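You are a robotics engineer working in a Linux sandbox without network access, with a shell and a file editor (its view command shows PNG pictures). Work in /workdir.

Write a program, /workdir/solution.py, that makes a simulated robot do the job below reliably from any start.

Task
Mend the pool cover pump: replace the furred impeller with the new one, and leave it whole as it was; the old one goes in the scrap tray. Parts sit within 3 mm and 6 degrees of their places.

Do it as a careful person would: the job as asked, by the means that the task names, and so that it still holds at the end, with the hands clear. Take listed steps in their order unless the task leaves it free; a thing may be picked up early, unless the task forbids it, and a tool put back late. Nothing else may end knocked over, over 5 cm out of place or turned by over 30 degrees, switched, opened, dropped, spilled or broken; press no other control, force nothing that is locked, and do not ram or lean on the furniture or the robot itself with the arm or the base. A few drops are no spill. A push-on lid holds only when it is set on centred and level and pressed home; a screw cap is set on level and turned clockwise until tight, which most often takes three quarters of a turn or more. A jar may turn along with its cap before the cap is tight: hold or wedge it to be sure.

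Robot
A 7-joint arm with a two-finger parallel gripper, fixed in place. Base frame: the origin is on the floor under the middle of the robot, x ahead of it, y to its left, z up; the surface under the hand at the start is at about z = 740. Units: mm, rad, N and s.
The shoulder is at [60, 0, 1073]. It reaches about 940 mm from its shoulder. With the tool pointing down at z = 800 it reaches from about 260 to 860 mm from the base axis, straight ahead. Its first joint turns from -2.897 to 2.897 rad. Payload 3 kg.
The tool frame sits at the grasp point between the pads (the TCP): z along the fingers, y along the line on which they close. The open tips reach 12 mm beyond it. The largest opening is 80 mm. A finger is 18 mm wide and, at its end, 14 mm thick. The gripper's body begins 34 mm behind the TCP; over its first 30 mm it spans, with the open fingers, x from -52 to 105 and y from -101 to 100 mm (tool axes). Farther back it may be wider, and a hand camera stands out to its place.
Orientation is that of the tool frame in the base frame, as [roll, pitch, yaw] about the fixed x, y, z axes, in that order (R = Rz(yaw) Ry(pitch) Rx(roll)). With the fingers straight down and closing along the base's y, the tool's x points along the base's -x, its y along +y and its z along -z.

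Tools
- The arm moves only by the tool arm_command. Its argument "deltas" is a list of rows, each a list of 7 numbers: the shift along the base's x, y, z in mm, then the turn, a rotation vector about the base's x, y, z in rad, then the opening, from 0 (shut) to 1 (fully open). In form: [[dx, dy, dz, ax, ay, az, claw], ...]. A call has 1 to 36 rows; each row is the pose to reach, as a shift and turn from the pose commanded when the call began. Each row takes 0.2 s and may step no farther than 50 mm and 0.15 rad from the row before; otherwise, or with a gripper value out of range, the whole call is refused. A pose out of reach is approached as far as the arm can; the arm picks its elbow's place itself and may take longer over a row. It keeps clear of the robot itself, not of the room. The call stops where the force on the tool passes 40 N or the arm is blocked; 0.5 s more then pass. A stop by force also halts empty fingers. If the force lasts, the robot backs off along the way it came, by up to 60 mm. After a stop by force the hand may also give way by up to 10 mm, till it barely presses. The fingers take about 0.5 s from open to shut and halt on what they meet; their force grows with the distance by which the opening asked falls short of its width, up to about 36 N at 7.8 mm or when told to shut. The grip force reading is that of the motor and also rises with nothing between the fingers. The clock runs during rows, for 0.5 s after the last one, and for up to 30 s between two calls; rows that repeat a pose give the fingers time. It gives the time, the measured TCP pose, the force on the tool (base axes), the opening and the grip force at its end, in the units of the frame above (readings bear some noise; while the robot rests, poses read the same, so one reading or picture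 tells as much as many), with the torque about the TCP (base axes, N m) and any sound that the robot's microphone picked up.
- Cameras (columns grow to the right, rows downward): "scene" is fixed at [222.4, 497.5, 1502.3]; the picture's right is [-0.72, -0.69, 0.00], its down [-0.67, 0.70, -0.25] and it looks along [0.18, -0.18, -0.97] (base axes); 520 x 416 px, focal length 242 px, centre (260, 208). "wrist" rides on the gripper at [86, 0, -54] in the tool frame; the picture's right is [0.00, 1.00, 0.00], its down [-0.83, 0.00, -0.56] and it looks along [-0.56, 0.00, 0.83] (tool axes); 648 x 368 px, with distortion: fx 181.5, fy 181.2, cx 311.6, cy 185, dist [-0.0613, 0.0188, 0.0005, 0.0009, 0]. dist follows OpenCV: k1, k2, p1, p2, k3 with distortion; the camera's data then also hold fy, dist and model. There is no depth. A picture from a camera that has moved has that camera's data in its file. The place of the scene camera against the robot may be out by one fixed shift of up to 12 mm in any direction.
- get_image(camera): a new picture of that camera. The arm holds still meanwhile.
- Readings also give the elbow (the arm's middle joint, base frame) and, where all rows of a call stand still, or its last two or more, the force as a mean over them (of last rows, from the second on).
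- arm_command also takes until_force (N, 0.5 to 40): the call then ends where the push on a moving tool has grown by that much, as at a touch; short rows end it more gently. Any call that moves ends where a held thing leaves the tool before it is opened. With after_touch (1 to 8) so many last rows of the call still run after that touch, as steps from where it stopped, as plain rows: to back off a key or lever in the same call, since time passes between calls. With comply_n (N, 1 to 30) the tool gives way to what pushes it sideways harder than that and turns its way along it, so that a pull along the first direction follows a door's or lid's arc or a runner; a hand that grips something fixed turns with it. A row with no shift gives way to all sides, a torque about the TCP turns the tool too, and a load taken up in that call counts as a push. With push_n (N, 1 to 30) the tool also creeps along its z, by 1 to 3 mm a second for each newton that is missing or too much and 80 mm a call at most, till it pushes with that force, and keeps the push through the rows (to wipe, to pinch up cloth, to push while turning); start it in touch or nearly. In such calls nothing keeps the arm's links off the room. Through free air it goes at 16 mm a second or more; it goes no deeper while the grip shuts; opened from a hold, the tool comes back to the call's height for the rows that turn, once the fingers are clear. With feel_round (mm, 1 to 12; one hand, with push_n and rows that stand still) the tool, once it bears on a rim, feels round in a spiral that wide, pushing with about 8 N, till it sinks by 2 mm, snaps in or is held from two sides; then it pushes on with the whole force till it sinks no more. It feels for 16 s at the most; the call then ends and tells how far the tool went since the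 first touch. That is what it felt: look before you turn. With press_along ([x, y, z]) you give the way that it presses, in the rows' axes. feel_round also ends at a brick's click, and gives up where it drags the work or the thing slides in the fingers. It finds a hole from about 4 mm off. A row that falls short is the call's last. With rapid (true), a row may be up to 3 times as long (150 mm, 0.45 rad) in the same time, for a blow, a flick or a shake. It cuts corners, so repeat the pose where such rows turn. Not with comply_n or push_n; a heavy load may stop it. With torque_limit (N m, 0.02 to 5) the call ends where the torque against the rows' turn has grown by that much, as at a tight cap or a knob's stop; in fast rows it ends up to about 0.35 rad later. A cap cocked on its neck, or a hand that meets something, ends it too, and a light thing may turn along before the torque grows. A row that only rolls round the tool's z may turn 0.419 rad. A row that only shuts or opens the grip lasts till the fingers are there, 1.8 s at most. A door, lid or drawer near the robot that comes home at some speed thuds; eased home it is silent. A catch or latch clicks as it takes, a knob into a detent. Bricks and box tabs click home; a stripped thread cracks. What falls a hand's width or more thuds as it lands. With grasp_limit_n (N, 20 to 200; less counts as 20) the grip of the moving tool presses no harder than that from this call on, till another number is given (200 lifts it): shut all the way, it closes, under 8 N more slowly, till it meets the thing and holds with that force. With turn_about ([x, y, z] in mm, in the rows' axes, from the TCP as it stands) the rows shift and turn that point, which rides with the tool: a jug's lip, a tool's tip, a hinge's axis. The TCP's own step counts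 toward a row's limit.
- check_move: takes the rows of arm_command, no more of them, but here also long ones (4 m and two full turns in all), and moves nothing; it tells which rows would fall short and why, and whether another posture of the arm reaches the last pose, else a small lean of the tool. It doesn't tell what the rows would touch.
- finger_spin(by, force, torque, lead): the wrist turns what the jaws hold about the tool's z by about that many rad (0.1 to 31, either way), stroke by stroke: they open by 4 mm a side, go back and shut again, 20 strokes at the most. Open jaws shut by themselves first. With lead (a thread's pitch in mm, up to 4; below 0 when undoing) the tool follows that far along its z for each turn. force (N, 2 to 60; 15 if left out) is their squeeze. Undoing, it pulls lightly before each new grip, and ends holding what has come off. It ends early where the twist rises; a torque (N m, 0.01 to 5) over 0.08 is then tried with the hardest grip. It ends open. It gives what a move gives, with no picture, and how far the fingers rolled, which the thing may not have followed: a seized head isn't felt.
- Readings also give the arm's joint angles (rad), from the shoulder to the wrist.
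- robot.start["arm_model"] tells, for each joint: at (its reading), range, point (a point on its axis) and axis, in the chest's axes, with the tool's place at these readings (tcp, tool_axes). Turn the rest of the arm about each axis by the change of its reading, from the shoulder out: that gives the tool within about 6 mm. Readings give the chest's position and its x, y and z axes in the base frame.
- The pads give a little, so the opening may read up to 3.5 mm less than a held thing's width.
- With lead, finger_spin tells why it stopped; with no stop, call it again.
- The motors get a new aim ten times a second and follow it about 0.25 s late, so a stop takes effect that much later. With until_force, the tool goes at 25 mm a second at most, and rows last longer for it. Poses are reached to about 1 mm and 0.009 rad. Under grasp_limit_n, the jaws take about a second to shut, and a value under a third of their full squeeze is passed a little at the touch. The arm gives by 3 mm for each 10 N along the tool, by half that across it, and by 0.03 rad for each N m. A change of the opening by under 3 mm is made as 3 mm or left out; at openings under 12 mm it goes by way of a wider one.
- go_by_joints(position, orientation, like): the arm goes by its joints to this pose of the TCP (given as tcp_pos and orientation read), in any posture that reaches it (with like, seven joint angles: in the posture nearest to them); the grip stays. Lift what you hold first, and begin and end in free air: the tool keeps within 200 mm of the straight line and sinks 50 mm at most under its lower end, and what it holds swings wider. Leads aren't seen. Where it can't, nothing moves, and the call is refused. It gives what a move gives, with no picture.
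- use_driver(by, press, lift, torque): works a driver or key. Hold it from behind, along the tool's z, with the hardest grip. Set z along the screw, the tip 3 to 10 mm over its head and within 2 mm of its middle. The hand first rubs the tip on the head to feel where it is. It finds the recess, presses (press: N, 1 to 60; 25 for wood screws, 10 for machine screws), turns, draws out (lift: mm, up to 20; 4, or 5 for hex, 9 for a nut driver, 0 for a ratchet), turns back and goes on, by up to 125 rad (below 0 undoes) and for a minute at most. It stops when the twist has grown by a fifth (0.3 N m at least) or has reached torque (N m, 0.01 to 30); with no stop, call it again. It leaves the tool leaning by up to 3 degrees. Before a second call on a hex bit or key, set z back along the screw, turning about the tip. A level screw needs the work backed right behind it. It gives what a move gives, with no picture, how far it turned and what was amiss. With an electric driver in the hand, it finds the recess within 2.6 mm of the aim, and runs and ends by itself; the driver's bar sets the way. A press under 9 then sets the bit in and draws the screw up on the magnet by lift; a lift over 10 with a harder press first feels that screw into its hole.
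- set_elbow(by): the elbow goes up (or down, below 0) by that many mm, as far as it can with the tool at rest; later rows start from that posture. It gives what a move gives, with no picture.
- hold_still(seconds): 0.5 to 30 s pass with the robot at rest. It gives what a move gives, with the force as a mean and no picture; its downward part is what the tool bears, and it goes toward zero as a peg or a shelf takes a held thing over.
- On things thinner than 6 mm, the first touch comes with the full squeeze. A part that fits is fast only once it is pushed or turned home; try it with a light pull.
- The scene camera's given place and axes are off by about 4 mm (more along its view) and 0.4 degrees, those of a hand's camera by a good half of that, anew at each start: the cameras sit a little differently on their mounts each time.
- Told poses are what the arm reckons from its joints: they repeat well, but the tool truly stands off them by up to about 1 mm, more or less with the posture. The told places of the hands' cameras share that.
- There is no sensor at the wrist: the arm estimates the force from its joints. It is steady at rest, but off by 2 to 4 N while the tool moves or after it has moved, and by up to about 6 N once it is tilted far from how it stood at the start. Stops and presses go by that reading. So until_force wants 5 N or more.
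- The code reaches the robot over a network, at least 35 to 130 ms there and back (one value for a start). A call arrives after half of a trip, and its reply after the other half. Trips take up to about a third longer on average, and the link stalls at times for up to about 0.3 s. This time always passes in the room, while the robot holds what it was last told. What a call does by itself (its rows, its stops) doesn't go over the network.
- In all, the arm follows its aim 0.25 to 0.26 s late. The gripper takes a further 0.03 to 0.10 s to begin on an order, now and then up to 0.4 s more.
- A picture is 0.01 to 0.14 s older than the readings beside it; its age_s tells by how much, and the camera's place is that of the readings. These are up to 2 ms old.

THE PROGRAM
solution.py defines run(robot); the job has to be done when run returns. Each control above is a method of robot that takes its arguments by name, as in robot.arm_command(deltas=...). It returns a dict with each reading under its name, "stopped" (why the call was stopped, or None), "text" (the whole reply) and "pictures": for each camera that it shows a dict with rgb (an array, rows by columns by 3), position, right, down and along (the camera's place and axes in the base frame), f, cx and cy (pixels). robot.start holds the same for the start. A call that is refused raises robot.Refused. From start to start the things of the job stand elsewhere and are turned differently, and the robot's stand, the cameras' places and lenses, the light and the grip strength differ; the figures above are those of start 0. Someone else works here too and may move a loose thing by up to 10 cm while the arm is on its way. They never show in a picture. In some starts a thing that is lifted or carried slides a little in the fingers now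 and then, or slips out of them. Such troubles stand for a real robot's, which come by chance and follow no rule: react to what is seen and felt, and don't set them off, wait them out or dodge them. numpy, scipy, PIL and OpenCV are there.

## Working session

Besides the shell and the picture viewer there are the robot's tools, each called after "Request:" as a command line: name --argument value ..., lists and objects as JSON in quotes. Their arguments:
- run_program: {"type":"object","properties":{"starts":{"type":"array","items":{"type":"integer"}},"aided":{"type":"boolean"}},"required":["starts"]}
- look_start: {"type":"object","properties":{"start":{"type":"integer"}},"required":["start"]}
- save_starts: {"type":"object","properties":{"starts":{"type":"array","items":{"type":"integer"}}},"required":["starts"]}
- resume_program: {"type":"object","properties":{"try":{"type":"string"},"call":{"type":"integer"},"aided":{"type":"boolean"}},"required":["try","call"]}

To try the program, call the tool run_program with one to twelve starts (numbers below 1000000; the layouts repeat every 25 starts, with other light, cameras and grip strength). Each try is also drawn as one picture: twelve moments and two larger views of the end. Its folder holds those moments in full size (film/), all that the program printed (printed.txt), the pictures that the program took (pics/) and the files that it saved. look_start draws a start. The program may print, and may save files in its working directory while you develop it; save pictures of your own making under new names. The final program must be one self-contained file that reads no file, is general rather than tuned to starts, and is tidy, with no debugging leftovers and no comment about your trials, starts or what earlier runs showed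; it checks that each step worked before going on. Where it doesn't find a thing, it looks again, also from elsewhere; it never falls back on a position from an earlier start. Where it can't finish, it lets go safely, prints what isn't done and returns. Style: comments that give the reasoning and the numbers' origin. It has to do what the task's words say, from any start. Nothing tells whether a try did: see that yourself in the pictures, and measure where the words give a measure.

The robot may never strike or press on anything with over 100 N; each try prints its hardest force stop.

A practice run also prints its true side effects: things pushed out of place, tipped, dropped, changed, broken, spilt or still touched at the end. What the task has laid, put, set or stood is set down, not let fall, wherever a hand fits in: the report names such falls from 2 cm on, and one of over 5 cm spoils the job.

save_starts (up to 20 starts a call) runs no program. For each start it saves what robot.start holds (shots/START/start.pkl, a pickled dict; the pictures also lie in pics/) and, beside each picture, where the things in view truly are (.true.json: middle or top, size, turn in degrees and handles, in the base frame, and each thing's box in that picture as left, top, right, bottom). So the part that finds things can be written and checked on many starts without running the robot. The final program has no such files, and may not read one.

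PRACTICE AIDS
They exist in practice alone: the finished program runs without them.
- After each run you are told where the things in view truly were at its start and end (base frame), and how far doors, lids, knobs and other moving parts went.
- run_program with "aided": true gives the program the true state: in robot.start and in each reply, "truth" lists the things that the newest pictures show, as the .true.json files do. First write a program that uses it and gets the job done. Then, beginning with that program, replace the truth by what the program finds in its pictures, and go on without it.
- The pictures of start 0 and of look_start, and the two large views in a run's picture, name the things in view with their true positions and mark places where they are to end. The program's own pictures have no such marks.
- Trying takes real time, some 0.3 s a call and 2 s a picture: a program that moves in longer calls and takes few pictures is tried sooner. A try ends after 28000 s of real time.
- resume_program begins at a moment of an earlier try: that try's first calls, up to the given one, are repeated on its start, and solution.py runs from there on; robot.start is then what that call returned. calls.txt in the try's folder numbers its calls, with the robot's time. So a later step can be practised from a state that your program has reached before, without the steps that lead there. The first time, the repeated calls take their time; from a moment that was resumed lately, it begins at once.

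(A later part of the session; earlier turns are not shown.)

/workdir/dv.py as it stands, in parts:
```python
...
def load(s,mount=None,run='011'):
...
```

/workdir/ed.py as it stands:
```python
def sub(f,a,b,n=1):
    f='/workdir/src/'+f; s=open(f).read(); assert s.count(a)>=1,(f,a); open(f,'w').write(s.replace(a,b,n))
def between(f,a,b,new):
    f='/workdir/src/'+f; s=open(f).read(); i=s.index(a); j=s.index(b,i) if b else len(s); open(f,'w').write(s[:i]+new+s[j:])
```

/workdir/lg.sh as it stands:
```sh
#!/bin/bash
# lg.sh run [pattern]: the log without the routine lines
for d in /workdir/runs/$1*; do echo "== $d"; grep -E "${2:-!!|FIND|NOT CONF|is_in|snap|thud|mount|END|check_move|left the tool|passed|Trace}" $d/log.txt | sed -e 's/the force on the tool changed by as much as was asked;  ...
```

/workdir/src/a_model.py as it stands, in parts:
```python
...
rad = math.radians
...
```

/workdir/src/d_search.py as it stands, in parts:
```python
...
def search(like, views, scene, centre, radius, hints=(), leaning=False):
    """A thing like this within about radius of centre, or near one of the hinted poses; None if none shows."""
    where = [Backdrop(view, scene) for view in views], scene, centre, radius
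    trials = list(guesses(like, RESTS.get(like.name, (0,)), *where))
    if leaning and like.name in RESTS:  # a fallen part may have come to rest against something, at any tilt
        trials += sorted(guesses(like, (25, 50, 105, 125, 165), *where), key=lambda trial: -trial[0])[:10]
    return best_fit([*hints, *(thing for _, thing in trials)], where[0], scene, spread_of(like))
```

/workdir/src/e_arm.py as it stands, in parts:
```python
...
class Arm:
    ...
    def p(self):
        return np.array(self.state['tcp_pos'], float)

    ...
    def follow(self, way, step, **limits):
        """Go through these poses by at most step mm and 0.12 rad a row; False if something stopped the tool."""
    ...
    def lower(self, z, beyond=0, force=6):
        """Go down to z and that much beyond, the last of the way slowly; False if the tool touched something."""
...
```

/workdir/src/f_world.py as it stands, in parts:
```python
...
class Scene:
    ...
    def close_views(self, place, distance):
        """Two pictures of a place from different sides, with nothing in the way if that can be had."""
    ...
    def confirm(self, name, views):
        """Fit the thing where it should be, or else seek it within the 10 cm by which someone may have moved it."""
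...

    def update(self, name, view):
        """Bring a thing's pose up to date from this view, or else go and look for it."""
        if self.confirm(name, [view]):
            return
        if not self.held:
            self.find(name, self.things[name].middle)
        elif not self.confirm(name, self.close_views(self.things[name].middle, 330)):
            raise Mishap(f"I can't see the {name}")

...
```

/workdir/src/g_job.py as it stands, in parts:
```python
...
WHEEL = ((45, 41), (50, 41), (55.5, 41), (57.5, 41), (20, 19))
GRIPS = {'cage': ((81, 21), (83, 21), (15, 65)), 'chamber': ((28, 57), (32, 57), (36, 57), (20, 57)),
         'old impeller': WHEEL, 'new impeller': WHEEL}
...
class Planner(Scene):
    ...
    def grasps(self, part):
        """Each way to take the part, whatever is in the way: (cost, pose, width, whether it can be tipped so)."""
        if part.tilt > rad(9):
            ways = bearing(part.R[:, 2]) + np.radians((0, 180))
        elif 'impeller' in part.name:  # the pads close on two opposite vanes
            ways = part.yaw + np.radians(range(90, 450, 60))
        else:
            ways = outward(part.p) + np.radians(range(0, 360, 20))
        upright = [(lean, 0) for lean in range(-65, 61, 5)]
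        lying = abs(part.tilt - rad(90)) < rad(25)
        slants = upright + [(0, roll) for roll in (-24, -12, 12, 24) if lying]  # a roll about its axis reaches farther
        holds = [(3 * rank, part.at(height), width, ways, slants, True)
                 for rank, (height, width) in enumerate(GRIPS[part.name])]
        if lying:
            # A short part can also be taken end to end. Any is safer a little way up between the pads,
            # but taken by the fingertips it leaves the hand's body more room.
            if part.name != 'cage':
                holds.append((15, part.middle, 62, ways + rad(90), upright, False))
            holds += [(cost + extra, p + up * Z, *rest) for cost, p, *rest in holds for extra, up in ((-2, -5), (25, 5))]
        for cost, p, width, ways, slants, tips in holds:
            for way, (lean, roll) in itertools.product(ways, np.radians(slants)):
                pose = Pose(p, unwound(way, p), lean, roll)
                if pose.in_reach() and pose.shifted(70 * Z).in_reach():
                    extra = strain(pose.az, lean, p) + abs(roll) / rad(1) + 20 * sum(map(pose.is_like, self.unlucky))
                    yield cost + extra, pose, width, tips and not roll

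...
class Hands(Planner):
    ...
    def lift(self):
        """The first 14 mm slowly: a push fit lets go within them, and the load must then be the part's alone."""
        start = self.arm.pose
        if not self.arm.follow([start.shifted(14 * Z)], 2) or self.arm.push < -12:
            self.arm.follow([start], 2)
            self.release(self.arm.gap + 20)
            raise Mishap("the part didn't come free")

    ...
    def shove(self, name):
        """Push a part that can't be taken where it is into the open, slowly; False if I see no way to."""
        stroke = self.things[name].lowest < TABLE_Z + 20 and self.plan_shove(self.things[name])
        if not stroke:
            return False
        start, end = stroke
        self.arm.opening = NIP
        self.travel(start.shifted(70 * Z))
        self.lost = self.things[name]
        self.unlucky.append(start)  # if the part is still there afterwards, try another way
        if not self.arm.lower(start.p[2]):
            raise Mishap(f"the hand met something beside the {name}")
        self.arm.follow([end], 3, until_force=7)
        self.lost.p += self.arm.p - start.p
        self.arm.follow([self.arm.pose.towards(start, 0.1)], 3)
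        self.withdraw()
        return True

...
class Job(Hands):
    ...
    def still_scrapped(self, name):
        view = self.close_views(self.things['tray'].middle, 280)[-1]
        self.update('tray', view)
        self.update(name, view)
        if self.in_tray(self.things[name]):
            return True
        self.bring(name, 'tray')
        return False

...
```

Request:
run_program --starts '[16,9,12,14,18,20,24]' --aided true

```text
start 16: the program ran to its end; ended at 497 s after 275 calls; force stops 0; side effects: none; picture: runs/022_start16/film.png
truly, at the start (base frame, mm): pool cover pump middle [325.0, 596.0, 787.0], turned -72.0 degrees; new impeller middle [370.0, 453.0, 770.0], turned 89.0 degrees; filter foam middle [322.0, 604.0, 874.0], turned -72.0 degrees; pump chamber middle [322.0, 604.0, 858.0], turned -72.0 degrees; strainer cage middle [322.0, 604.0, 871.0], turned -72.0 degrees; scrap top [205.0, 785.0, 744.0], turned -45.0 degrees
truly, at the end (base frame, mm): pool cover pump middle [325.0, 595.0, 787.0], turned -73.0 degrees; strainer cage middle [322.0, 603.0, 871.0], turned -132.0 degrees; furred impeller middle [205.0, 784.0, 775.0], turned -10.0 degrees; scrap top [205.0, 785.0, 744.0], turned -45.0 degrees; scrap tray middle [205.0, 785.0, 752.0], turned -45.0 degrees; leaflet middle [631.0, 774.0, 873.0], turned -35.0 degrees; impeller holder middle [502.0, 474.0, 756.0], turned -45.0 degrees
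the fingers are empty; trying again
the arm didn't get there (out of reach); trying again
the fingers are empty; trying again
the fingers are empty; trying again
the arm didn't get there (out of reach); trying again
The pump is mended.

start 9: the program ran to its end; ended at 934 s after 339 calls; force stops 0; side effects: none; picture: runs/022_start9/film.png
truly, at the start (base frame, mm): pool cover pump middle [397.0, 638.0, 787.0], turned -12.0 degrees; new impeller middle [427.0, 486.0, 770.0], turned 60.0 degrees; strainer cage middle [388.0, 640.0, 871.0], turned -12.0 degrees; scrap top [240.0, 820.0, 744.0], turned -45.0 degrees
truly, at the end (base frame, mm): pool cover pump middle [397.0, 638.0, 787.0], turned -13.0 degrees; new impeller middle [388.0, 640.0, 825.0], turned 105.0 degrees; filter foam middle [389.0, 751.0, 752.0], turned 161.0 degrees; pump chamber middle [390.0, 751.0, 770.0], turned 172.0 degrees; strainer cage middle [386.0, 468.0, 782.0], turned 72.0 degrees; furred impeller middle [230.0, 809.0, 775.0], turned 47.0 degrees; scrap top [240.0, 821.0, 744.0], turned -45.0 degrees; scrap tray middle [240.0, 821.0, 752.0], turned -45.0 degrees; leaflet middle [676.0, 834.0, 873.0], turned -65.0 degrees; impeller holder middle [537.0, 509.0, 756.0], turned -45.0 degrees
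the fingers are empty; trying again
the arm didn't get there (the held thing left the tool); trying again
the fingers are empty; trying again
I see no way to take the chamber; trying again
I see no way to take the chamber; trying again
I see no way to take the chamber; trying again
I see no way to take the chamber; trying again
I see no way to take the chamber; trying again
I see no way to take the chamber; trying again
I see no way to take the chamber; trying again
I see no way to take the chamber; trying again
I see no way to take the chamber; trying again
I see no way to take the chamber; trying again
Stopped: I see no way to take the chamber. Not done: refit the chamber; refit the cage; see that the old impeller is still in the tray.

start 12: the program ran to its end; ended at 458 s after 245 calls; force stops 1, the hardest at 40 N; side effects: none; picture: runs/022_start12/film.png
truly, at the start (base frame, mm): pool cover pump middle [676.0, 437.0, 787.0], turned -123.0 degrees; new impeller middle [590.0, 352.0, 770.0], turned -159.0 degrees; filter foam middle [681.0, 445.0, 874.0], turned -123.0 degrees; strainer cage middle [681.0, 445.0, 871.0], turned -123.0 degrees; scrap top [453.0, 537.0, 744.0], turned -45.0 degrees
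truly, at the end (base frame, mm): pool cover pump middle [676.0, 437.0, 787.0], turned -123.0 degrees; filter foam middle [680.0, 444.0, 874.0], turned -127.0 degrees; pump chamber middle [681.0, 444.0, 858.0], turned -122.0 degrees; strainer cage middle [681.0, 444.0, 871.0], turned 92.0 degrees; furred impeller middle [452.0, 536.0, 775.0], turned -97.0 degrees; scrap top [453.0, 537.0, 744.0], turned -45.0 degrees; scrap tray middle [453.0, 537.0, 752.0], turned -45.0 degrees; leaflet middle [836.0, 577.0, 873.0], turned -50.0 degrees
the fingers are empty; trying again
The pump is mended.

start 14: the program ran to its end; ended at 379 s after 204 calls; force stops 0; side effects: none; picture: runs/022_start14/film.png
truly, at the start (base frame, mm): pool cover pump middle [427.0, 607.0, 787.0], turned -96.0 degrees; new impeller middle [391.0, 397.0, 770.0], turned -161.0 degrees; filter foam middle [428.0, 616.0, 874.0], turned -96.0 degrees; strainer cage middle [428.0, 616.0, 871.0], turned -96.0 degrees; scrap top [276.0, 714.0, 744.0], turned -45.0 degrees; scrap tray middle [276.0, 714.0, 752.0], turned -45.0 degrees; impeller holder middle [573.0, 403.0, 756.0], turned -45.0 degrees
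truly, at the end (base frame, mm): pool cover pump middle [427.0, 608.0, 787.0], turned -96.0 degrees; filter foam middle [428.0, 616.0, 874.0], turned 162.0 degrees; pump chamber middle [428.0, 616.0, 858.0], turned 161.0 degrees; strainer cage middle [428.0, 616.0, 871.0], turned -96.0 degrees; furred impeller middle [276.0, 714.0, 775.0], turned -77.0 degrees; scrap top [276.0, 714.0, 744.0], turned -45.0 degrees; scrap tray middle [276.0, 714.0, 752.0], turned -45.0 degrees; leaflet middle [600.0, 765.0, 873.0], turned -52.0 degrees; impeller holder middle [573.0, 403.0, 756.0], turned -45.0 degrees
the fingers are empty; trying again
The pump is mended.

start 18: the program ran to its end; ended at 412 s after 223 calls; force stops 0; side effects: none; picture: runs/022_start18/film.png
truly, at the start (base frame, mm): pool cover pump middle [518.0, 611.0, 787.0], turned -76.0 degrees; new impeller middle [617.0, 524.0, 780.0], turned 109.0 degrees; filter foam middle [516.0, 619.0, 874.0], turned -76.0 degrees; strainer cage middle [516.0, 619.0, 871.0], turned -76.0 degrees; scrap top [346.0, 785.0, 744.0], turned -45.0 degrees
truly, at the end (base frame, mm): pool cover pump middle [518.0, 611.0, 787.0], turned -76.0 degrees; filter foam middle [515.0, 619.0, 874.0], turned -158.0 degrees; pump chamber middle [516.0, 619.0, 858.0], turned -153.0 degrees; strainer cage middle [516.0, 619.0, 871.0], turned -75.0 degrees; furred impeller middle [335.0, 776.0, 761.0], turned 45.0 degrees; scrap top [346.0, 785.0, 744.0], turned -45.0 degrees; scrap tray middle [346.0, 785.0, 752.0], turned -45.0 degrees; impeller holder middle [658.0, 514.0, 756.0], turned -57.0 degrees
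the fingers are empty; trying again
the fingers are empty; trying again
The pump is mended.

start 20: the program ran to its end; ended at 572 s after 255 calls; force stops 0; side effects: cp cage on the floor; picture: runs/022_start20/film.png
truly, at the start (base frame, mm): pool cover pump middle [459.0, 660.0, 787.0], turned -40.0 degrees; new impeller middle [674.0, 399.0, 770.0], turned -108.0 degrees; filter foam middle [452.0, 666.0, 874.0], turned -40.0 degrees; strainer cage middle [452.0, 666.0, 871.0], turned -40.0 degrees; scrap top [382.0, 820.0, 744.0], turned -45.0 degrees
truly, at the end (base frame, mm): pool cover pump middle [459.0, 660.0, 787.0], turned -40.0 degrees; filter foam middle [453.0, 665.0, 874.0], turned 106.0 degrees; pump chamber middle [452.0, 666.0, 858.0], turned 130.0 degrees; strainer cage middle [-580.0, 410.0, 33.0], turned 144.0 degrees; furred impeller middle [383.0, 791.0, 775.0], turned -128.0 degrees; scrap top [382.0, 820.0, 744.0], turned -45.0 degrees
the fingers are empty; trying again
the fingers are empty; trying again
the fingers are empty; trying again
the fingers are empty; trying again
Stopped: I can't find the cage. Not done: refit the cage; see that the old impeller is still in the tray.

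start 24: the program ran to its end; ended at 413 s after 222 calls; force stops 0; side effects: none; picture: runs/022_start24/film.png
truly, at the start (base frame, mm): pool cover pump middle [351.0, 617.0, 787.0], turned -22.0 degrees; new impeller middle [287.0, 486.0, 770.0], turned 88.0 degrees; filter foam middle [343.0, 620.0, 874.0], turned -22.0 degrees; strainer cage middle [343.0, 621.0, 871.0], turned -22.0 degrees; scrap top [205.0, 785.0, 744.0], turned -45.0 degrees
truly, at the end (base frame, mm): pool cover pump middle [351.0, 617.0, 787.0], turned -22.0 degrees; strainer cage middle [343.0, 620.0, 871.0], turned -24.0 degrees; furred impeller middle [208.0, 785.0, 775.0], turned -11.0 degrees; scrap top [205.0, 785.0, 744.0], turned -45.0 degrees; scrap tray middle [205.0, 785.0, 752.0], turned -45.0 degrees; leaflet middle [647.0, 696.0, 873.0], turned -46.0 degrees; impeller holder middle [503.0, 474.0, 756.0], turned -45.0 degrees
the fingers are empty; trying again
the fingers are empty; trying again
The pump is mended.
```

```bash
cd /workdir; P='!!|FIND|NOT CONF|NO PLAN|DROP|move to|SHOVE|blocked|passed|MISSING'; for s in 16 9 12 14 18 20 24; do ./lg.sh 022_start$s "$P" 215 | head -24; done
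```

```text
== /workdir/runs/022_start16
  85.0 !! #27 travel Mishap('the fingers are empty')
  91.9 FIND cage
 122.4 DROP cage off pump [ 0.5  0.9 94. ] vel [ 0.  0. 10.] tilt 0 -> (array([  0.7,   1.4, 131.4]), 0, 'went 1')
 133.1    move to [322.7 604.3 965.2] az20 l10 ended [322.1 604.2 958.2] az20 l10 [0.846, 0.398, 0.326, 1.904, -0.093, 0.7, -0.302] []
 133.1 !! #53 lift Mishap("the arm didn't get there (out of reach)")
 156.7 DROP cage off pump [-13.2   4.4 165.8] vel [-68.1  20.5   0. ] tilt 0 -> (array([  1.7,   0.4, 132.4]), 0, 'went 15')
 163.8 !! #74 travel Mishap('the fingers are empty')
 170.5 FIND cage
 202.1 DROP cage off pump [-90.4  27.9 121.1] vel [-22.8   6.8 -83.3] tilt 0 -> (array([-351.6,   -2.1,   33.4]), 90, 'went 263')
 210.8 !! #98 travel Mishap('the fingers are empty')
 217.6 FIND cage
 352.2 DROP chamber off pump [-190.6   57.2   14.4] vel [ 0.  0. 10.] tilt 0 -> (array([-191.6,   59.8,   30.4]), 0, 'went 3')
 365.3    move to [131.2 662.3 829.8] az20 l11 ended [130.3 660.1 816.1] az20 l10 [1.042, 0.709, 0.419, 1.874, -0.415, 0.475, -0.112] []
 365.3 !! #189 lift Mishap("the arm didn't get there (out of reach)")
== /workdir/runs/022_start9
  88.2 DROP cage off pump [-97.8  11.3  88.8] vel [-19.6   2.2 -81.2] tilt 0 -> (array([-113.2,   20.7,   41.8]), 0, 'went 18')
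  97.5 !! #30 travel Mishap('the fingers are empty')
 104.8 FIND cage
 138.5 DROP chamber off pump [ -1.4   0.3 116.3] vel [ 0.   0.  72.5] tilt 0 -> (array([  0.6,  -1.8, 118.7]), 0, 'went 3')
 145.1    move to [130.8 703.6 804. ] az0 l10 ended [387.2 641.7 899.3] az-0 l10 [0.932, 0.646, 0.194, 1.649, -0.176, 0.688, 0.106] []
 145.1 !! #55 travel Mishap("the arm didn't get there (the held thing left the tool)")
 152.8 !! #58 travel Mishap('the fingers are empty')
 160.0 FIND chamber
 243.1  NO PLAN chamber p[313.3 758.7 799.5] tilt180 yaw-86 ERR[-1.7  1.7 -0.5] true tilt 180 yaw -152.0
 275.4  NO PLAN chamber p[313.3 758.7 799.5] tilt180 yaw-86 ERR[-1.7  1.7 -0.5] true tilt 180 yaw -152.0
 275.4  SHOVE chamber p[313.3 758.7 799.5] tilt180 yaw-86 ERR[-1.7  1.7 -0.5] true tilt 180 yaw -152.0 ('[300.1 808.  798. ] az2 l24', 'roll -12', array([ 12.9, -48.3,   0. ]))
 301.9 FIND chamber
 313.1  NO PLAN chamber p[316.1 720.2 799.5] tilt180 yaw-175 ERR[-0.9  2.3 -0.5] true tilt 180 yaw -162.0
 313.1  SHOVE chamber p[316.1 720.2 799.5] tilt180 yaw-175 ERR[-0.9  2.3 -0.5] true tilt 180 yaw -162.0 ('[280.  684.2 782. ] az63 l-24', 'roll -24', array([35.4, 35.4,  0. ]))
 355.5 FIND chamber
 368.6  NO PLAN chamber p[349.2 752.2 799.5] tilt180 yaw103 ERR[-1.8  1.2 -0.5] true tilt 180 yaw -165.0
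 368.6  SHOVE chamber p[349.2 752.2 799.5] tilt180 yaw103 ERR[-1.8  1.2 -0.5] true tilt 180 yaw -165.0 ('[300. 739. 798.] az93 l-36', 'roll -12', array([48.3, 12.9,  0. ]))
 405.1 FIND chamber
 419.1  NO PLAN chamber p[388.4 752.6 799.5] tilt180 yaw-71 ERR[-1.6  1.6 -0.5] true tilt 180 yaw 172.0
 419.1  SHOVE chamber p[388.4 752.6 799.5] tilt180 yaw-71 ERR[-1.6  1.6 -0.5] true tilt 180 yaw 172.0 None
 419.1 !! #177 bring Mishap('I see no way to take the chamber')
 447.2 FIND chamber
 467.9  NO PLAN chamber p[388.3 752.6 799.5] tilt180 yaw80 ERR[-1.7  1.6 -0.5] true tilt 180 yaw 172.0
== /workdir/runs/022_start12
 166.2  NO PLAN new impeller p[517.7 419.7 749.2] tilt74 yaw-36 ERR[-1.2 -0.6  0.6] true tilt 74 yaw -140.0
 365.5    #192 stopped in row 5: the force on the tool passed its limit at 40 N (the readings are from af [] z 820.7 F [1.1, 0.3, 0.7] gap 43.0
 370.9 DROP cage off pump [  -8.8 -302.2   18.3] vel [ 0.  0. 25.] tilt 0 -> (array([  -7.7, -302.2,   41.7]), 0, 'went 1')
 377.2 !! #199 travel Mishap('the fingers are empty')
 384.2 FIND cage
== /workdir/runs/022_start14
 258.0 DROP chamber off pump [  67.9 -153.6   48.8] vel [-34.   76.6   0. ] tilt 0 -> (array([  64.3, -150.7,   30.5]), 0, 'went 5')
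 267.3 !! #135 travel Mishap('the fingers are empty')
 274.4 FIND chamber
== /workdir/runs/022_start18
 146.2 DROP old impeller off pump [-103.2   85.3   44.2] vel [-73.5  61.    0. ] tilt 0 -> (array([-113.6,   26.1,   16.6]), 74, 'went 60')
 155.3 !! #69 travel Mishap('the fingers are empty')
 162.5 FIND old impeller
 173.4  NO PLAN old impeller p[418.1 673.6 749.1] tilt74 yaw-85 ERR[0.6 0.6 0.6] true tilt 74 yaw -52.0
 289.4 DROP chamber off pump [ -70.7 -109.5   23.7] vel [50.9 78.5 25. ] tilt 0 -> (array([ -87.6, -129.4,   29.7]), 0, 'went 26')
 296.8 !! #153 travel Mishap('the fingers are empty')
 304.0 FIND chamber
== /workdir/runs/022_start20
 113.1 DROP chamber off pump [-120.1    4.1   60.8] vel [-42.5   1.2 -87.5] tilt 0 -> (array([-113.2,    3.7,   30.2]), 0, 'went 7')
 121.6 !! #49 travel Mishap('the fingers are empty')
 128.6 FIND chamber
 209.3 !! #92 travel Mishap('the fingers are empty')
 216.2 FIND new impeller
 365.9 DROP chamber off pump [-97.1   4.6  84.8] vel [ 28.7  -1.3 100. ] tilt 0 -> (array([-104.4,    6. ,   36.2]), 13, 'went 7')
 373.5 !! #167 travel Mishap('the fingers are empty')
 380.4 FIND chamber
 456.3 DROP cage off pump [-75.  -76.4  59.2] vel [11.1 11.3 87.5] tilt 0 -> (array([-1031.1,  -255.8,  -707. ]), 90, 'went 973')
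 463.6 !! #220 travel Mishap('the fingers are empty')
 470.5 FIND cage
 560.9 !! #253 find Stuck("I can't find the cage")
== /workdir/runs/022_start24
 175.0 DROP new impeller off pump [-30.8 -73.4  98.6] vel [10.3 24.6 75. ] tilt 0 -> (array([ 129.7, -205.7,   15.9]), 74, 'went 208')
 182.5 !! #89 travel Mishap('the fingers are empty')
 189.6 FIND new impeller
 298.8 DROP chamber off pump [ 51.  -81.9 102.6] vel [-14.1  22.8  66.7] tilt 0 -> (array([ 45.7, -88.8,  34.5]), 13, 'went 9')
 308.5 !! #155 travel Mishap('the fingers are empty')
 315.4 FIND chamber
```

```bash
cd /workdir; awk '$1>68 && $1<122' runs/022_start16/log.txt | cut -c1-200; echo; awk '$1>350 && $1<378' runs/022_start12/log.txt | cut -c1-200; sed -n 186,196p runs/022_start12/calls.txt; echo; awk '$1>196 && $1<228' runs/022_start20/log.txt | cut -c1-200
```

```text
  74.1  v8 keep pump p[321.6 603.7 739.5] tilt0 yaw-72 ERR[-0.6 -0.8  0. ] true tilt 0 yaw -72.0
  74.1  v8 keep cage p[321.8 603.5 827.2] tilt0 yaw-72 ERR[-0.1 -0.4 -1.3] true tilt 0 yaw -72.0
  74.1  plan cage [321.8 603.4 908.5] az0 l10 w 21 43 -> table 0.0 [130.8 661.1 821. ] az0 l10
  80.0  v9 keep cage p[322.  603.6 827.3] tilt0 yaw-72 ERR[-0.1 -0.3 -1.2] true tilt 0 yaw -72.0
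  81.7  picked cage [13.6 -0.3 80.1] gap 20.9
  81.7    #26  ['heard: pop'] z 922.5 F [-1.6, 0.8, -0.8] gap 20.9
  83.6    #27 stopped in row 4: the held thing left the tool [] z 980.6 F [-0.7, 2.2, -0.6] gap 0.0
  85.0 !! #27 travel Mishap('the fingers are empty')
  91.9 FIND cage
 103.3  v12 keep cage p[321.6 603.1 828.4] tilt0 yaw-72 ERR[-0.5 -1.7 -1.1] true tilt 0 yaw -67.0
 103.3 HANDLE #37 cage table 
 103.3  plan cage [321.7 603.5 908.6] az20 l10 w 21 43 -> table 0.0 [130.8 661.1 821. ] az-0 l10
 114.8  v13 keep pump p[321.3 603.6 739.6] tilt0 yaw-72 ERR[-0.9 -1.   0.1] true tilt 0 yaw -72.0
 114.8  v13 keep cage p[321.6 603.6 828.6] tilt0 yaw-72 ERR[-0.3 -1.4 -0.9] true tilt 0 yaw -67.0
 114.8  plan cage [321.8 604.2 908.6] az20 l10 w 21 43 -> table 0.0 [130.8 661.1 821. ] az0 l10
 120.8  v14 keep cage p[321.9 603.9 828.6] tilt0 yaw-72 ERR[-1.2 -0.9 -0.9] true tilt 0 yaw -67.0
 120.8    #46  ['heard: snap'] z 910.1 F [0.8, 2.3, 2.5] gap 20.7

 352.4  is_in True foot [-0.6  0.5 -1.1] F [0.9, 0.1, 1.8]
 355.1  v40 keep pump p[680.7 444.2 740.3] tilt0 yaw-122 ERR[-0.2 -0.4  0.8] true tilt 0 yaw -123.0
 355.1  v40 keep chamber p[680.5 444.3 828.1] tilt3 yaw-122 ERR[-1.7 -0.6  0.1] true tilt 0 yaw -122.0
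 355.1 HANDLE #185 cage pump 
 355.1  plan cage [671.9 141.6 821. ] az0 l10 w 21 43 -> pump 0 [680.6 444.2 909.3] az0 l10
 361.1  v41 keep cage p[672.  141.8 740. ] tilt1 yaw-145 ERR[-1.4 -0.3  0.5] true tilt 0 yaw -145.0
 361.1  plan cage [671.8 141.8 821. ] az-0 l10 w 21 43 -> pump 0 [680.6 444.2 909.3] az0 l10
 365.5    #192 stopped in row 5: the force on the tool passed its limit at 40 N (the readings are from af [] z 820.7 F [1.1, 0.3, 0.7] gap 43.0
 367.3  v42 keep cage p[672.1 142.1 740. ] tilt0 yaw-145 ERR[-1.2 -0.   0.5] true tilt 0 yaw -145.0
 369.0  picked cage [14.5  0.1 79.5] gap 21.0
 370.9 DROP cage off pump [  -8.8 -302.2   18.3] vel [ 0.  0. 25.] tilt 0 -> (array([  -7.7, -302.2,   41.7]), 0, 'went 1')
 377.2 !! #199 travel Mishap('the fingers are empty')
186 356.1 s check_move
187 361.1 s arm_command
188 361.2 s get_image
189 361.9 s check_move
190 363.1 s arm_command
191 365.5 s arm_command
192 367.3 s arm_command
193 367.4 s get_image
194 369.0 s arm_command
195 370.9 s arm_command
196 372.2 s arm_command

 196.6  v21 keep new impeller p[673.8 398.9 738.7] tilt1 yaw-50 ERR[-0.4  0.4 -0.8] true tilt 0 yaw -108.0
 196.6  plan new impeller [672.4 399.3 785. ] az8 l10 w 41 63 -> pump 0 [450.1 667.  850.4] az-10 l10
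 203.9  v22 keep new impeller p[673.  399.7 738.3] tilt1 yaw-48 ERR[-0.5  1.2 -1.3] true tilt 0 yaw -108.0
 205.5  picked new impeller [ 8.2  0.4 44.3] gap 41.0
 207.5    #92 stopped in row 7: the held thing left the tool [] z 803.9 F [-2.0, 0.0, 2.2] gap 0.0
 209.3 !! #92 travel Mishap('the fingers are empty')
 216.2 FIND new impeller
```

```bash
cd /workdir; grep -E "holder|new impeller" runs/022_start18/log.txt | cut -c1-200; awk '$1>225 && $1<275' runs/022_start18/log.txt | grep "#" | cut -c1-200; python - <<'E'
import json,glob
for f in glob.glob('/workdir/shots/18/pics/*wrist.true.json')+glob.glob('/workdir/shots/18/pics/*scene.true.json'):
    for t in json.load(open(f)) if isinstance(json.load(open(f)),list) else json.load(open(f)).get('things',[]):
        if 'impeller' in t['name']: print(t['name'],t.get('centre'),t.get('yaw'),t.get('tilt'))
E
```

```text
  37.2  v7 keep holder p[660.1 515.8 740. ] tilt0 yaw32 ERR[2.1 1.8 0. ] true tilt 0 yaw -57.0
  37.2  v7 keep new impeller p[618.6 525.3 750. ] tilt1 yaw-15 ERR[1.3 0.8 0.5] true tilt 0 yaw 109.0
  37.2 mount [-3.1 -2.9  0.4] [-0.3  0.   0.1] pump p[517.6 620.1 740. ] tilt0 yaw-76 ERR[1.8 0.4 0.5] true tilt 0 yaw -76.0  ['pump', 'leaflet', 'tray', 'holder', 'new impeller']
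 241.3 HANDLE #118 new impeller pump 
 241.3  plan new impeller [618.3 524.5 794.5] az32 l10 w 41 63 -> pump 0 [517.6 620.9 850.4] az21 l10
 247.2  v29 keep new impeller p[619.3 524.7 750.8] tilt2 yaw-12 ERR[1.5 0.2 1.3] true tilt 0 yaw 109.0
 247.2  plan new impeller [618.3 524.8 794.5] az36 l10 w 41 63 -> pump 0 [517.6 620.9 850.4] az21 l10
 253.2  v30 keep new impeller p[618.1 526.  749.4] tilt0 yaw-10 ERR[ 1.2  2.1 -0.1] true tilt 0 yaw 109.0
 255.8  picked new impeller [ 8.4  0.1 44.9] gap 40.9
 261.2  v31 hold [10.1 -0.7 43.4] new impeller p[517.9 618.1 854.7] tilt0 yaw-15 ERR[1.  1.  0.2] true tilt 1 yaw 104.0 gap 40.9
 270.7  v32 keep new impeller p[518.2 622.2 795.6] tilt3 yaw-15 ERR[0.8 0.8 1. ] true tilt 0 yaw 104.0
 236.2    #115 stopped in row 9: TOUCH [] z 765.7 F [0.0, 1.0, 0.5] gap 60.5
 241.3 HANDLE #118 new impeller pump 
 270.7 HANDLE #138 chamber pump 
new impeller [617.0, 524.0, 780.0] 109.0 0
new impeller [617.0, 524.0, 780.0] 109.0 0
```

View /workdir/runs/022_start18/film.png

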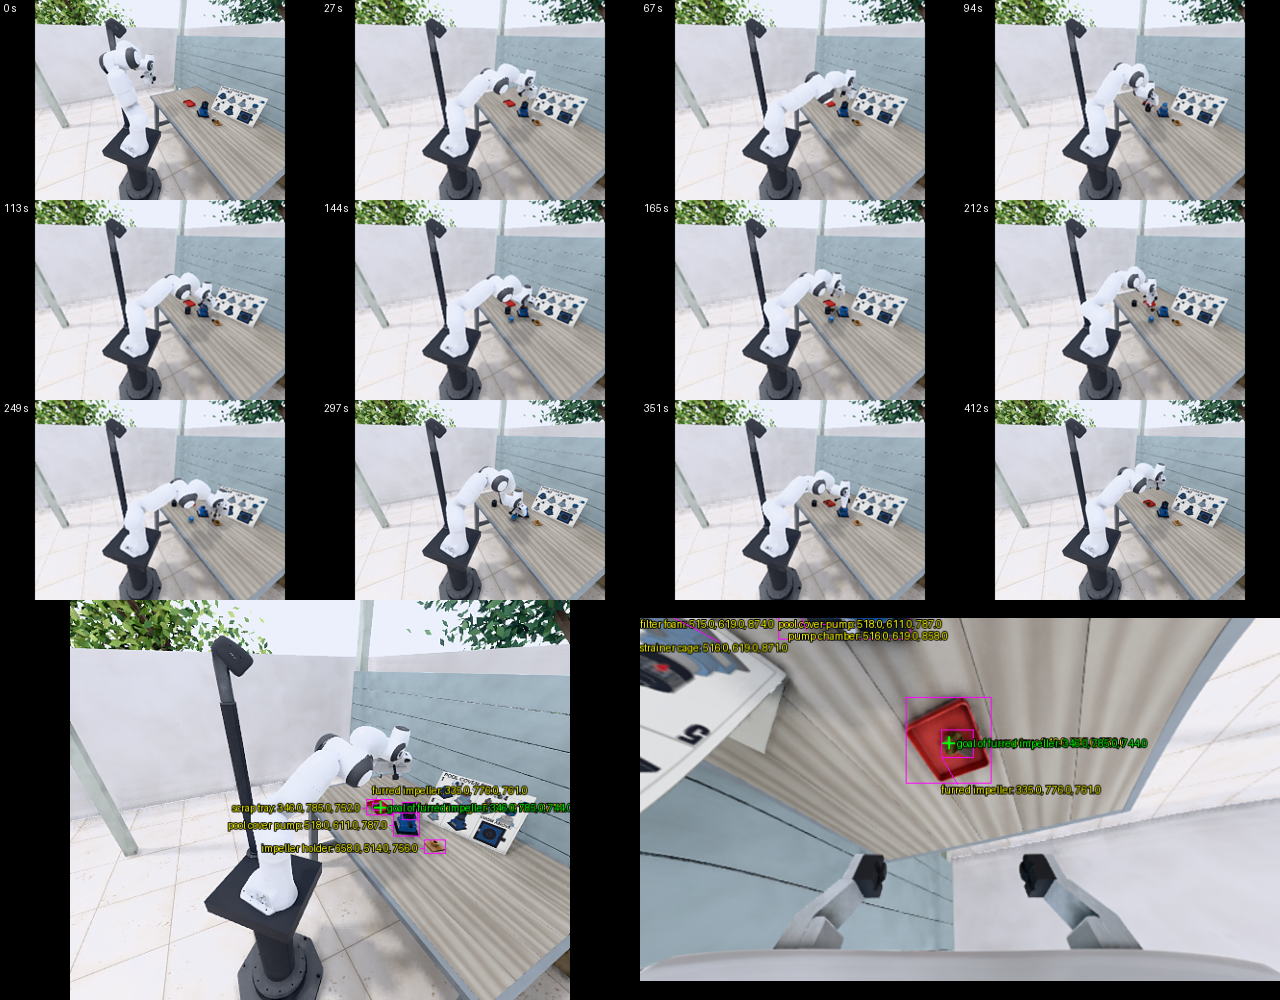

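```bash
cd /workdir; export OMP_NUM_THREADS=1 OPENBLAS_NUM_THREADS=1; python - <<'E'
from ed import *
sub('g_job.py','''        if part.tilt > rad(9):
            ways = bearing''','''        if rad(9) < part.tilt < rad(171):
            ways = bearing''')
sub('g_job.py','''GRIPS = {'cage': ((81, 21), (83, 21), (15, 65)), 'chamber': ((28, 57), (32, 57), (36, 57), (20, 57)),''',
'''GRIPS = {'cage': ((82.5, 21), (85, 21), (15, 65)), 'chamber': ((28, 57), (32, 57), (36, 57), (20, 57), (12, 57)),''')
sub('g_job.py','''            self.arm.follow([start], 2)
''','''            self.arm.lower(start.p[2])
''')
sub('f_world.py','''    def update(self, name, view):
        """Bring a thing's pose up to date from this view, or else go and look for it."""
        if self.confirm(name, [view]):''','''    def update(self, name, *views):
        """Bring a thing's pose up to date from these views, or else go and look for it."""
        if self.confirm(name, views):''')
sub('g_job.py','''        view = self.close_views(self.things['tray'].middle, 280)[-1]
        self.update('tray', view)
        self.update(name, view)
''','''        views = self.close_views(self.things['tray'].middle, 280)
        self.update('tray', *views)
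        self.update(name, *views)
''')
E
./mk.sh dev; cat > res.py <<'E'
import sys,glob,re
for d in sorted(glob.glob('/workdir/runs/%s*'%sys.argv[1]),key=lambda d:int(d.split('start')[-1])):
    L=open(d+'/log.txt').read().split('\n')
    ev=[l[:150] for l in L if re.search('!!|FIND|NOT CONF|NO PLAN|DROP|move to|SHOVE|blocked|passed|MISSING|is_in False|Trace',l)]
    print(d.split('/')[-1],L[-2][:40]); [print('   ',e) for e in ev[:int(sys.argv[2]) if len(sys.argv)>2 else 8]]
E
```

```text
(no output)
```

Request:
run_program --starts '[25,26,27,28,29,30,31,32,33,34,35,36]' --aided true

```text
start 25: the program ran to its end; ended at 270 s after 146 calls; force stops 0; side effects: none; picture: runs/023_start25/film.png
truly, at the start (base frame, mm): pool cover pump middle [449.0, 645.0, 787.0], turned 11.0 degrees; new impeller middle [276.0, 437.0, 770.0], turned -153.0 degrees; filter foam middle [440.0, 644.0, 874.0], turned 11.0 degrees; pump chamber middle [440.0, 644.0, 858.0], turned 11.0 degrees; strainer cage middle [440.0, 644.0, 871.0], turned 11.0 degrees; scrap top [240.0, 750.0, 744.0], turned -45.0 degrees; impeller holder middle [537.0, 439.0, 756.0], turned -45.0 degrees
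truly, at the end (base frame, mm): pool cover pump middle [449.0, 645.0, 787.0], turned 11.0 degrees; filter foam middle [441.0, 643.0, 874.0], turned 10.0 degrees; pump chamber middle [440.0, 644.0, 858.0], turned 10.0 degrees; strainer cage middle [440.0, 644.0, 871.0], turned 11.0 degrees; furred impeller middle [240.0, 748.0, 775.0], turned 47.0 degrees; scrap top [240.0, 750.0, 744.0], turned -45.0 degrees; scrap tray middle [240.0, 750.0, 752.0], turned -45.0 degrees; leaflet middle [583.0, 866.0, 873.0], turned -38.0 degrees
The pump is mended.

start 26: the program ran to its end; ended at 281 s after 151 calls; force stops 0; side effects: none; picture: runs/023_start26/film.png
truly, at the start (base frame, mm): pool cover pump middle [486.0, 515.0, 787.0], turned -25.0 degrees; new impeller middle [766.0, 445.0, 770.0], turned 130.0 degrees; filter foam middle [478.0, 519.0, 874.0], turned -25.0 degrees; strainer cage middle [478.0, 519.0, 871.0], turned -25.0 degrees; scrap top [346.0, 714.0, 744.0], turned -45.0 degrees; impeller holder middle [643.0, 403.0, 756.0], turned -45.0 degrees
truly, at the end (base frame, mm): pool cover pump middle [487.0, 515.0, 787.0], turned -25.0 degrees; pump chamber middle [478.0, 519.0, 858.0], turned -26.0 degrees; strainer cage middle [478.0, 519.0, 871.0], turned -25.0 degrees; furred impeller middle [348.0, 714.0, 775.0], turned -23.0 degrees; scrap top [346.0, 714.0, 744.0], turned -45.0 degrees; scrap tray middle [346.0, 714.0, 752.0], turned -45.0 degrees; impeller holder middle [643.0, 403.0, 756.0], turned -45.0 degrees
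The pump is mended.

start 27: the program ran to its end; ended at 364 s after 195 calls; force stops 0; side effects: none; picture: runs/023_start27/film.png
truly, at the start (base frame, mm): pool cover pump middle [528.0, 648.0, 787.0], turned -44.0 degrees; new impeller middle [357.0, 622.0, 770.0], turned -63.0 degrees; strainer cage middle [521.0, 655.0, 871.0], turned -44.0 degrees; scrap top [240.0, 750.0, 744.0], turned -45.0 degrees
truly, at the end (base frame, mm): pool cover pump middle [528.0, 648.0, 787.0], turned -44.0 degrees; filter foam middle [521.0, 653.0, 874.0], turned -40.0 degrees; pump chamber middle [522.0, 654.0, 858.0], turned -43.0 degrees; strainer cage middle [522.0, 654.0, 871.0], turned -161.0 degrees; furred impeller middle [242.0, 749.0, 775.0], turned -14.0 degrees; scrap top [240.0, 750.0, 744.0], turned -45.0 degrees; scrap tray middle [240.0, 750.0, 752.0], turned -45.0 degrees; impeller holder middle [537.0, 439.0, 756.0], turned -45.0 degrees; leaflet middle [670.0, 818.0, 873.0], turned -50.0 degrees
the fingers are empty; trying again
The pump is mended.

start 28: the program ran to its end; ended at 279 s after 150 calls; force stops 0; side effects: none; picture: runs/023_start28/film.png
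truly, at the start (base frame, mm): pool cover pump middle [557.0, 593.0, 787.0], turned -33.0 degrees; new impeller middle [398.0, 376.0, 770.0], turned 24.0 degrees; filter foam middle [549.0, 598.0, 874.0], turned -33.0 degrees; strainer cage middle [549.0, 598.0, 871.0], turned -33.0 degrees; scrap top [389.0, 728.0, 744.0], turned 21.0 degrees
truly, at the end (base frame, mm): pool cover pump middle [557.0, 593.0, 787.0], turned -33.0 degrees; filter foam middle [549.0, 598.0, 874.0], turned -33.0 degrees; pump chamber middle [549.0, 598.0, 858.0], turned -33.0 degrees; strainer cage middle [549.0, 598.0, 871.0], turned -34.0 degrees; furred impeller middle [389.0, 727.0, 775.0], turned -25.0 degrees; scrap top [389.0, 728.0, 744.0], turned 21.0 degrees; scrap tray middle [389.0, 728.0, 752.0], turned 21.0 degrees; impeller holder middle [502.0, 474.0, 756.0], turned -45.0 degrees; leaflet middle [556.0, 935.0, 873.0], turned -47.0 degrees
The pump is mended.

start 29: the program ran to its end; ended at 334 s after 170 calls; force stops 0; side effects: none; picture: runs/023_start29/film.png
truly, at the start (base frame, mm): pool cover pump middle [510.0, 634.0, 787.0], turned -38.0 degrees; new impeller middle [534.0, 395.0, 757.0], turned -29.0 degrees; filter foam middle [503.0, 639.0, 874.0], turned -38.0 degrees; strainer cage middle [503.0, 639.0, 871.0], turned -38.0 degrees; scrap top [276.0, 785.0, 744.0], turned -45.0 degrees; impeller holder middle [475.0, 448.0, 756.0], turned -31.0 degrees
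truly, at the end (base frame, mm): pool cover pump middle [510.0, 633.0, 787.0], turned -38.0 degrees; filter foam middle [503.0, 640.0, 874.0], turned -47.0 degrees; pump chamber middle [503.0, 639.0, 858.0], turned -37.0 degrees; strainer cage middle [503.0, 639.0, 871.0], turned -37.0 degrees; furred impeller middle [277.0, 785.0, 775.0], turned -14.0 degrees; scrap top [276.0, 785.0, 744.0], turned -45.0 degrees; scrap tray middle [276.0, 785.0, 752.0], turned -45.0 degrees; impeller holder middle [475.0, 448.0, 756.0], turned -31.0 degrees
The pump is mended.

start 30: the program ran to its end; ended at 287 s after 153 calls; force stops 0; side effects: none; picture: runs/023_start30/film.png
truly, at the start (base frame, mm): pool cover pump middle [339.0, 582.0, 787.0], turned -136.0 degrees; new impeller middle [477.0, 437.0, 770.0], turned 100.0 degrees; filter foam middle [345.0, 588.0, 874.0], turned -136.0 degrees; pump chamber middle [345.0, 588.0, 858.0], turned -136.0 degrees; strainer cage middle [345.0, 588.0, 871.0], turned -136.0 degrees; scrap top [276.0, 785.0, 744.0], turned -45.0 degrees
truly, at the end (base frame, mm): pool cover pump middle [339.0, 582.0, 787.0], turned -136.0 degrees; strainer cage middle [345.0, 588.0, 871.0], turned -137.0 degrees; furred impeller middle [277.0, 785.0, 775.0], turned -135.0 degrees; scrap top [276.0, 785.0, 744.0], turned -45.0 degrees; scrap tray middle [276.0, 785.0, 752.0], turned -45.0 degrees; leaflet middle [618.0, 852.0, 873.0], turned -61.0 degrees; impeller holder middle [573.0, 474.0, 756.0], turned -45.0 degrees
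The pump is mended.

start 31: the program ran to its end; ended at 274 s after 149 calls; force stops 0; side effects: none; picture: runs/023_start31/film.png
truly, at the start (base frame, mm): pool cover pump middle [469.0, 419.0, 787.0], turned -15.0 degrees; new impeller middle [625.0, 588.0, 770.0], turned -19.0 degrees; filter foam middle [460.0, 422.0, 874.0], turned -15.0 degrees; strainer cage middle [460.0, 422.0, 871.0], turned -15.0 degrees; scrap top [417.0, 714.0, 744.0], turned -45.0 degrees
truly, at the end (base frame, mm): pool cover pump middle [469.0, 420.0, 787.0], turned -15.0 degrees; strainer cage middle [460.0, 422.0, 871.0], turned -14.0 degrees; furred impeller middle [418.0, 713.0, 775.0], turned -27.0 degrees; scrap top [417.0, 714.0, 744.0], turned -45.0 degrees; scrap tray middle [417.0, 714.0, 752.0], turned -45.0 degrees; leaflet middle [767.0, 792.0, 873.0], turned -50.0 degrees
The pump is mended.

start 32: the program ran to its end; ended at 298 s after 152 calls; force stops 0; side effects: none; picture: runs/023_start32/film.png
truly, at the start (base frame, mm): pool cover pump middle [620.0, 564.0, 787.0], turned -22.0 degrees; new impeller middle [551.0, 287.0, 770.0], turned -34.0 degrees; strainer cage middle [611.0, 567.0, 871.0], turned -22.0 degrees; scrap top [311.0, 679.0, 744.0], turned -45.0 degrees; scrap tray middle [311.0, 679.0, 752.0], turned -45.0 degrees
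truly, at the end (base frame, mm): pool cover pump middle [620.0, 564.0, 787.0], turned -22.0 degrees; filter foam middle [611.0, 567.0, 874.0], turned -21.0 degrees; pump chamber middle [611.0, 567.0, 858.0], turned -21.0 degrees; strainer cage middle [611.0, 567.0, 871.0], turned -21.0 degrees; furred impeller middle [312.0, 678.0, 775.0], turned -21.0 degrees; scrap top [311.0, 679.0, 744.0], turned -45.0 degrees; scrap tray middle [311.0, 679.0, 752.0], turned -45.0 degrees; leaflet middle [704.0, 783.0, 873.0], turned -48.0 degrees; impeller holder middle [608.0, 368.0, 756.0], turned -45.0 degrees
The pump is mended.

start 33: the program ran to its end; ended at 281 s after 148 calls; force stops 0; side effects: none; picture: runs/023_start33/film.png
truly, at the start (base frame, mm): pool cover pump middle [452.0, 600.0, 787.0], turned -73.0 degrees; new impeller middle [738.0, 428.0, 770.0], turned -120.0 degrees; filter foam middle [449.0, 608.0, 874.0], turned -73.0 degrees; strainer cage middle [449.0, 608.0, 871.0], turned -73.0 degrees; scrap top [311.0, 750.0, 744.0], turned -45.0 degrees
truly, at the end (base frame, mm): pool cover pump middle [452.0, 600.0, 787.0], turned -73.0 degrees; pump chamber middle [449.0, 608.0, 858.0], turned -72.0 degrees; strainer cage middle [449.0, 608.0, 871.0], turned -68.0 degrees; furred impeller middle [313.0, 750.0, 775.0], turned -78.0 degrees; scrap top [311.0, 750.0, 744.0], turned -45.0 degrees; scrap tray middle [311.0, 750.0, 752.0], turned -45.0 degrees; leaflet middle [718.0, 791.0, 873.0], turned -49.0 degrees; impeller holder middle [608.0, 438.0, 756.0], turned -45.0 degrees
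The pump is mended.

start 34: the program ran to its end; ended at 295 s after 154 calls; force stops 0; side effects: none; picture: runs/023_start34/film.png
truly, at the start (base frame, mm): pool cover pump middle [397.0, 638.0, 787.0], turned -12.0 degrees; new impeller middle [427.0, 486.0, 770.0], turned 60.0 degrees; filter foam middle [388.0, 640.0, 874.0], turned -12.0 degrees; pump chamber middle [388.0, 640.0, 858.0], turned -12.0 degrees; strainer cage middle [388.0, 640.0, 871.0], turned -12.0 degrees; scrap top [240.0, 820.0, 744.0], turned -45.0 degrees
truly, at the end (base frame, mm): pool cover pump middle [397.0, 638.0, 787.0], turned -12.0 degrees; strainer cage middle [388.0, 640.0, 871.0], turned -13.0 degrees; furred impeller middle [242.0, 819.0, 775.0], turned -12.0 degrees; scrap top [240.0, 820.0, 744.0], turned -45.0 degrees; scrap tray middle [240.0, 820.0, 752.0], turned -45.0 degrees; impeller holder middle [537.0, 509.0, 756.0], turned -45.0 degrees; leaflet middle [676.0, 834.0, 873.0], turned -65.0 degrees
The pump is mended.

start 35: the program ran to its end; ended at 277 s after 149 calls; force stops 0; side effects: none; picture: runs/023_start35/film.png
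truly, at the start (base frame, mm): pool cover pump middle [542.0, 604.0, 787.0], turned -105.0 degrees; new impeller middle [627.0, 436.0, 770.0], turned 59.0 degrees; filter foam middle [544.0, 613.0, 874.0], turned -105.0 degrees; strainer cage middle [544.0, 613.0, 871.0], turned -105.0 degrees; scrap top [417.0, 785.0, 744.0], turned -45.0 degrees
truly, at the end (base frame, mm): pool cover pump middle [542.0, 605.0, 787.0], turned -105.0 degrees; pump chamber middle [544.0, 613.0, 858.0], turned -105.0 degrees; strainer cage middle [544.0, 613.0, 871.0], turned -104.0 degrees; furred impeller middle [406.0, 774.0, 775.0], turned -84.0 degrees; scrap top [417.0, 785.0, 744.0], turned -45.0 degrees; scrap tray middle [417.0, 785.0, 752.0], turned -45.0 degrees; impeller holder middle [714.0, 474.0, 756.0], turned -45.0 degrees
The pump is mended.

start 36: the program ran to its end; ended at 291 s after 153 calls; force stops 0; side effects: none; picture: runs/023_start36/film.png
truly, at the start (base frame, mm): pool cover pump middle [468.0, 489.0, 787.0], turned -35.0 degrees; new impeller middle [623.0, 324.0, 770.0], turned -55.0 degrees; strainer cage middle [461.0, 495.0, 871.0], turned -35.0 degrees; scrap top [346.0, 785.0, 744.0], turned -45.0 degrees
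truly, at the end (base frame, mm): furred impeller middle [348.0, 786.0, 775.0], turned -19.0 degrees; scrap top [346.0, 785.0, 744.0], turned -45.0 degrees; scrap tray middle [346.0, 785.0, 752.0], turned -45.0 degrees; impeller holder middle [643.0, 474.0, 756.0], turned -45.0 degrees
The pump is mended.
```

```bash
cd /workdir; python res.py 023; for s in 25 26 27 28 29 30 31 32 33 34 35 36; do grep -E "keep (new impeller|chamber|cage)" runs/023_start$s/log.txt | awk '{print}' | python3 -c "
import sys,re
last={}
for l in sys.stdin:
    n=re.search('keep (new impeller|chamber|cage)',l).group(1); m=re.search(r'true tilt (\S+) yaw (\S+)',l); last[n]=m and m.groups()
print($s,last)"; done; grep -h snap runs/023_*/log.txt | sed 's/.*F //' | tr '\n' ' '
```

```text
023_start25  270.4 END cpu 63 pics 33
023_start26  281.1 END cpu 62 pics 33
023_start27  363.8 END cpu 76 pics 42
     249.1 !! #130 travel Mishap('the fingers are empty')
     255.9 FIND cage
     280.4  v34 NOT CONFIRMED cage cage p[449.2 538.  772.5] tilt90 yaw-140 ERR[-0.  -1.5 -0.5] true tilt 90 yaw -51.0
023_start28  278.5 END cpu 63 pics 33
023_start29  334.3 END cpu 66 pics 37
023_start30  287.0 END cpu 63 pics 33
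023_start31  273.8 END cpu 62 pics 33
023_start32  298.1 END cpu 61 pics 33
023_start33  280.8 END cpu 62 pics 33
023_start34  295.2 END cpu 59 pics 33
023_start35  277.2 END cpu 62 pics 33
023_start36  290.7 END cpu 64 pics 33
25 {'new impeller': ('0', '-170.0'), 'cage': ('0', '11.0'), 'chamber': ('0', '10.0')}
26 {'new impeller': ('0', '157.0'), 'cage': ('0', '-25.0'), 'chamber': ('0', '-26.0')}
27 {'new impeller': ('0', '-105.0'), 'cage': ('0', '-161.0'), 'chamber': ('0', '-43.0')}
28 {'new impeller': ('0', '27.0'), 'cage': ('0', '-34.0'), 'chamber': ('0', '-33.0')}
29 {'new impeller': ('0', '82.0'), 'cage': ('0', '-37.0'), 'chamber': ('0', '-37.0')}
30 {'new impeller': ('0', '104.0'), 'cage': ('0', '-137.0'), 'chamber': ('0', '-137.0')}
31 {'new impeller': ('0', '-16.0'), 'cage': ('0', '-14.0'), 'chamber': ('0', '-14.0')}
32 {'new impeller': ('0', '-20.0'), 'cage': ('0', '-21.0'), 'chamber': ('0', '-21.0')}
33 {'new impeller': ('0', '-74.0'), 'cage': ('0', '-68.0'), 'chamber': ('0', '-72.0')}
34 {'new impeller': ('0', '108.0'), 'cage': ('0', '-13.0'), 'chamber': ('0', '-13.0')}
35 {'new impeller': ('0', '76.0'), 'cage': ('0', '-104.0'), 'chamber': ('0', '-105.0')}
36 {'new impeller': ('0', '-32.0'), 'cage': ('0', '-36.0'), 'chamber': ('0', '-35.0')}
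[0.0, -6.0, 17.7] gap 57.4 [-1.7, -5.0, 16.3] gap 21.0 [-2.0, -4.7, 19.3] gap 57.5 [-2.5, -3.9, 16.2] gap 21.1 [-1.7, -7.2, 16.9] gap 56.6 [-1.3, -1.4, 20.2] gap 20.9 [-1.2, -2.0, 20.0] gap 56.9 [-4.7, -4.6, 21.0] gap 20.5 [4.4, -1.2, 15.3] gap 55.8 [-3.9, -7.6, 20.3] gap 20.7 [-0.6, -5.9, 18.4] gap 57.4 [-1.4, -5.2, 19.2] gap 20.9 [-2.3, -3.2, 20.3] gap 56.2 [-4.3, -1.8, 18.9] gap 20.7 [-1.9, -3.3, 21.3] gap 56.8 [-7.5, -3.2, 18.9] gap 20.8 [-4.9, -1.0, 19.8] gap 57.1 [-3.4, -8.9, 23.0] gap 20.6 [-4.3, -6.6, 19.5] gap 57.4 [-2.1, -3.2, 18.2] gap 21.0 [-1.0, -4.5, 18.2] gap 56.7 [0.9, -8.1, 15.3] gap 20.7 [-5.3, 0.9, 16.9] gap 56.4 [-5.4, -4.0, 20.3] gap 20.8 
```

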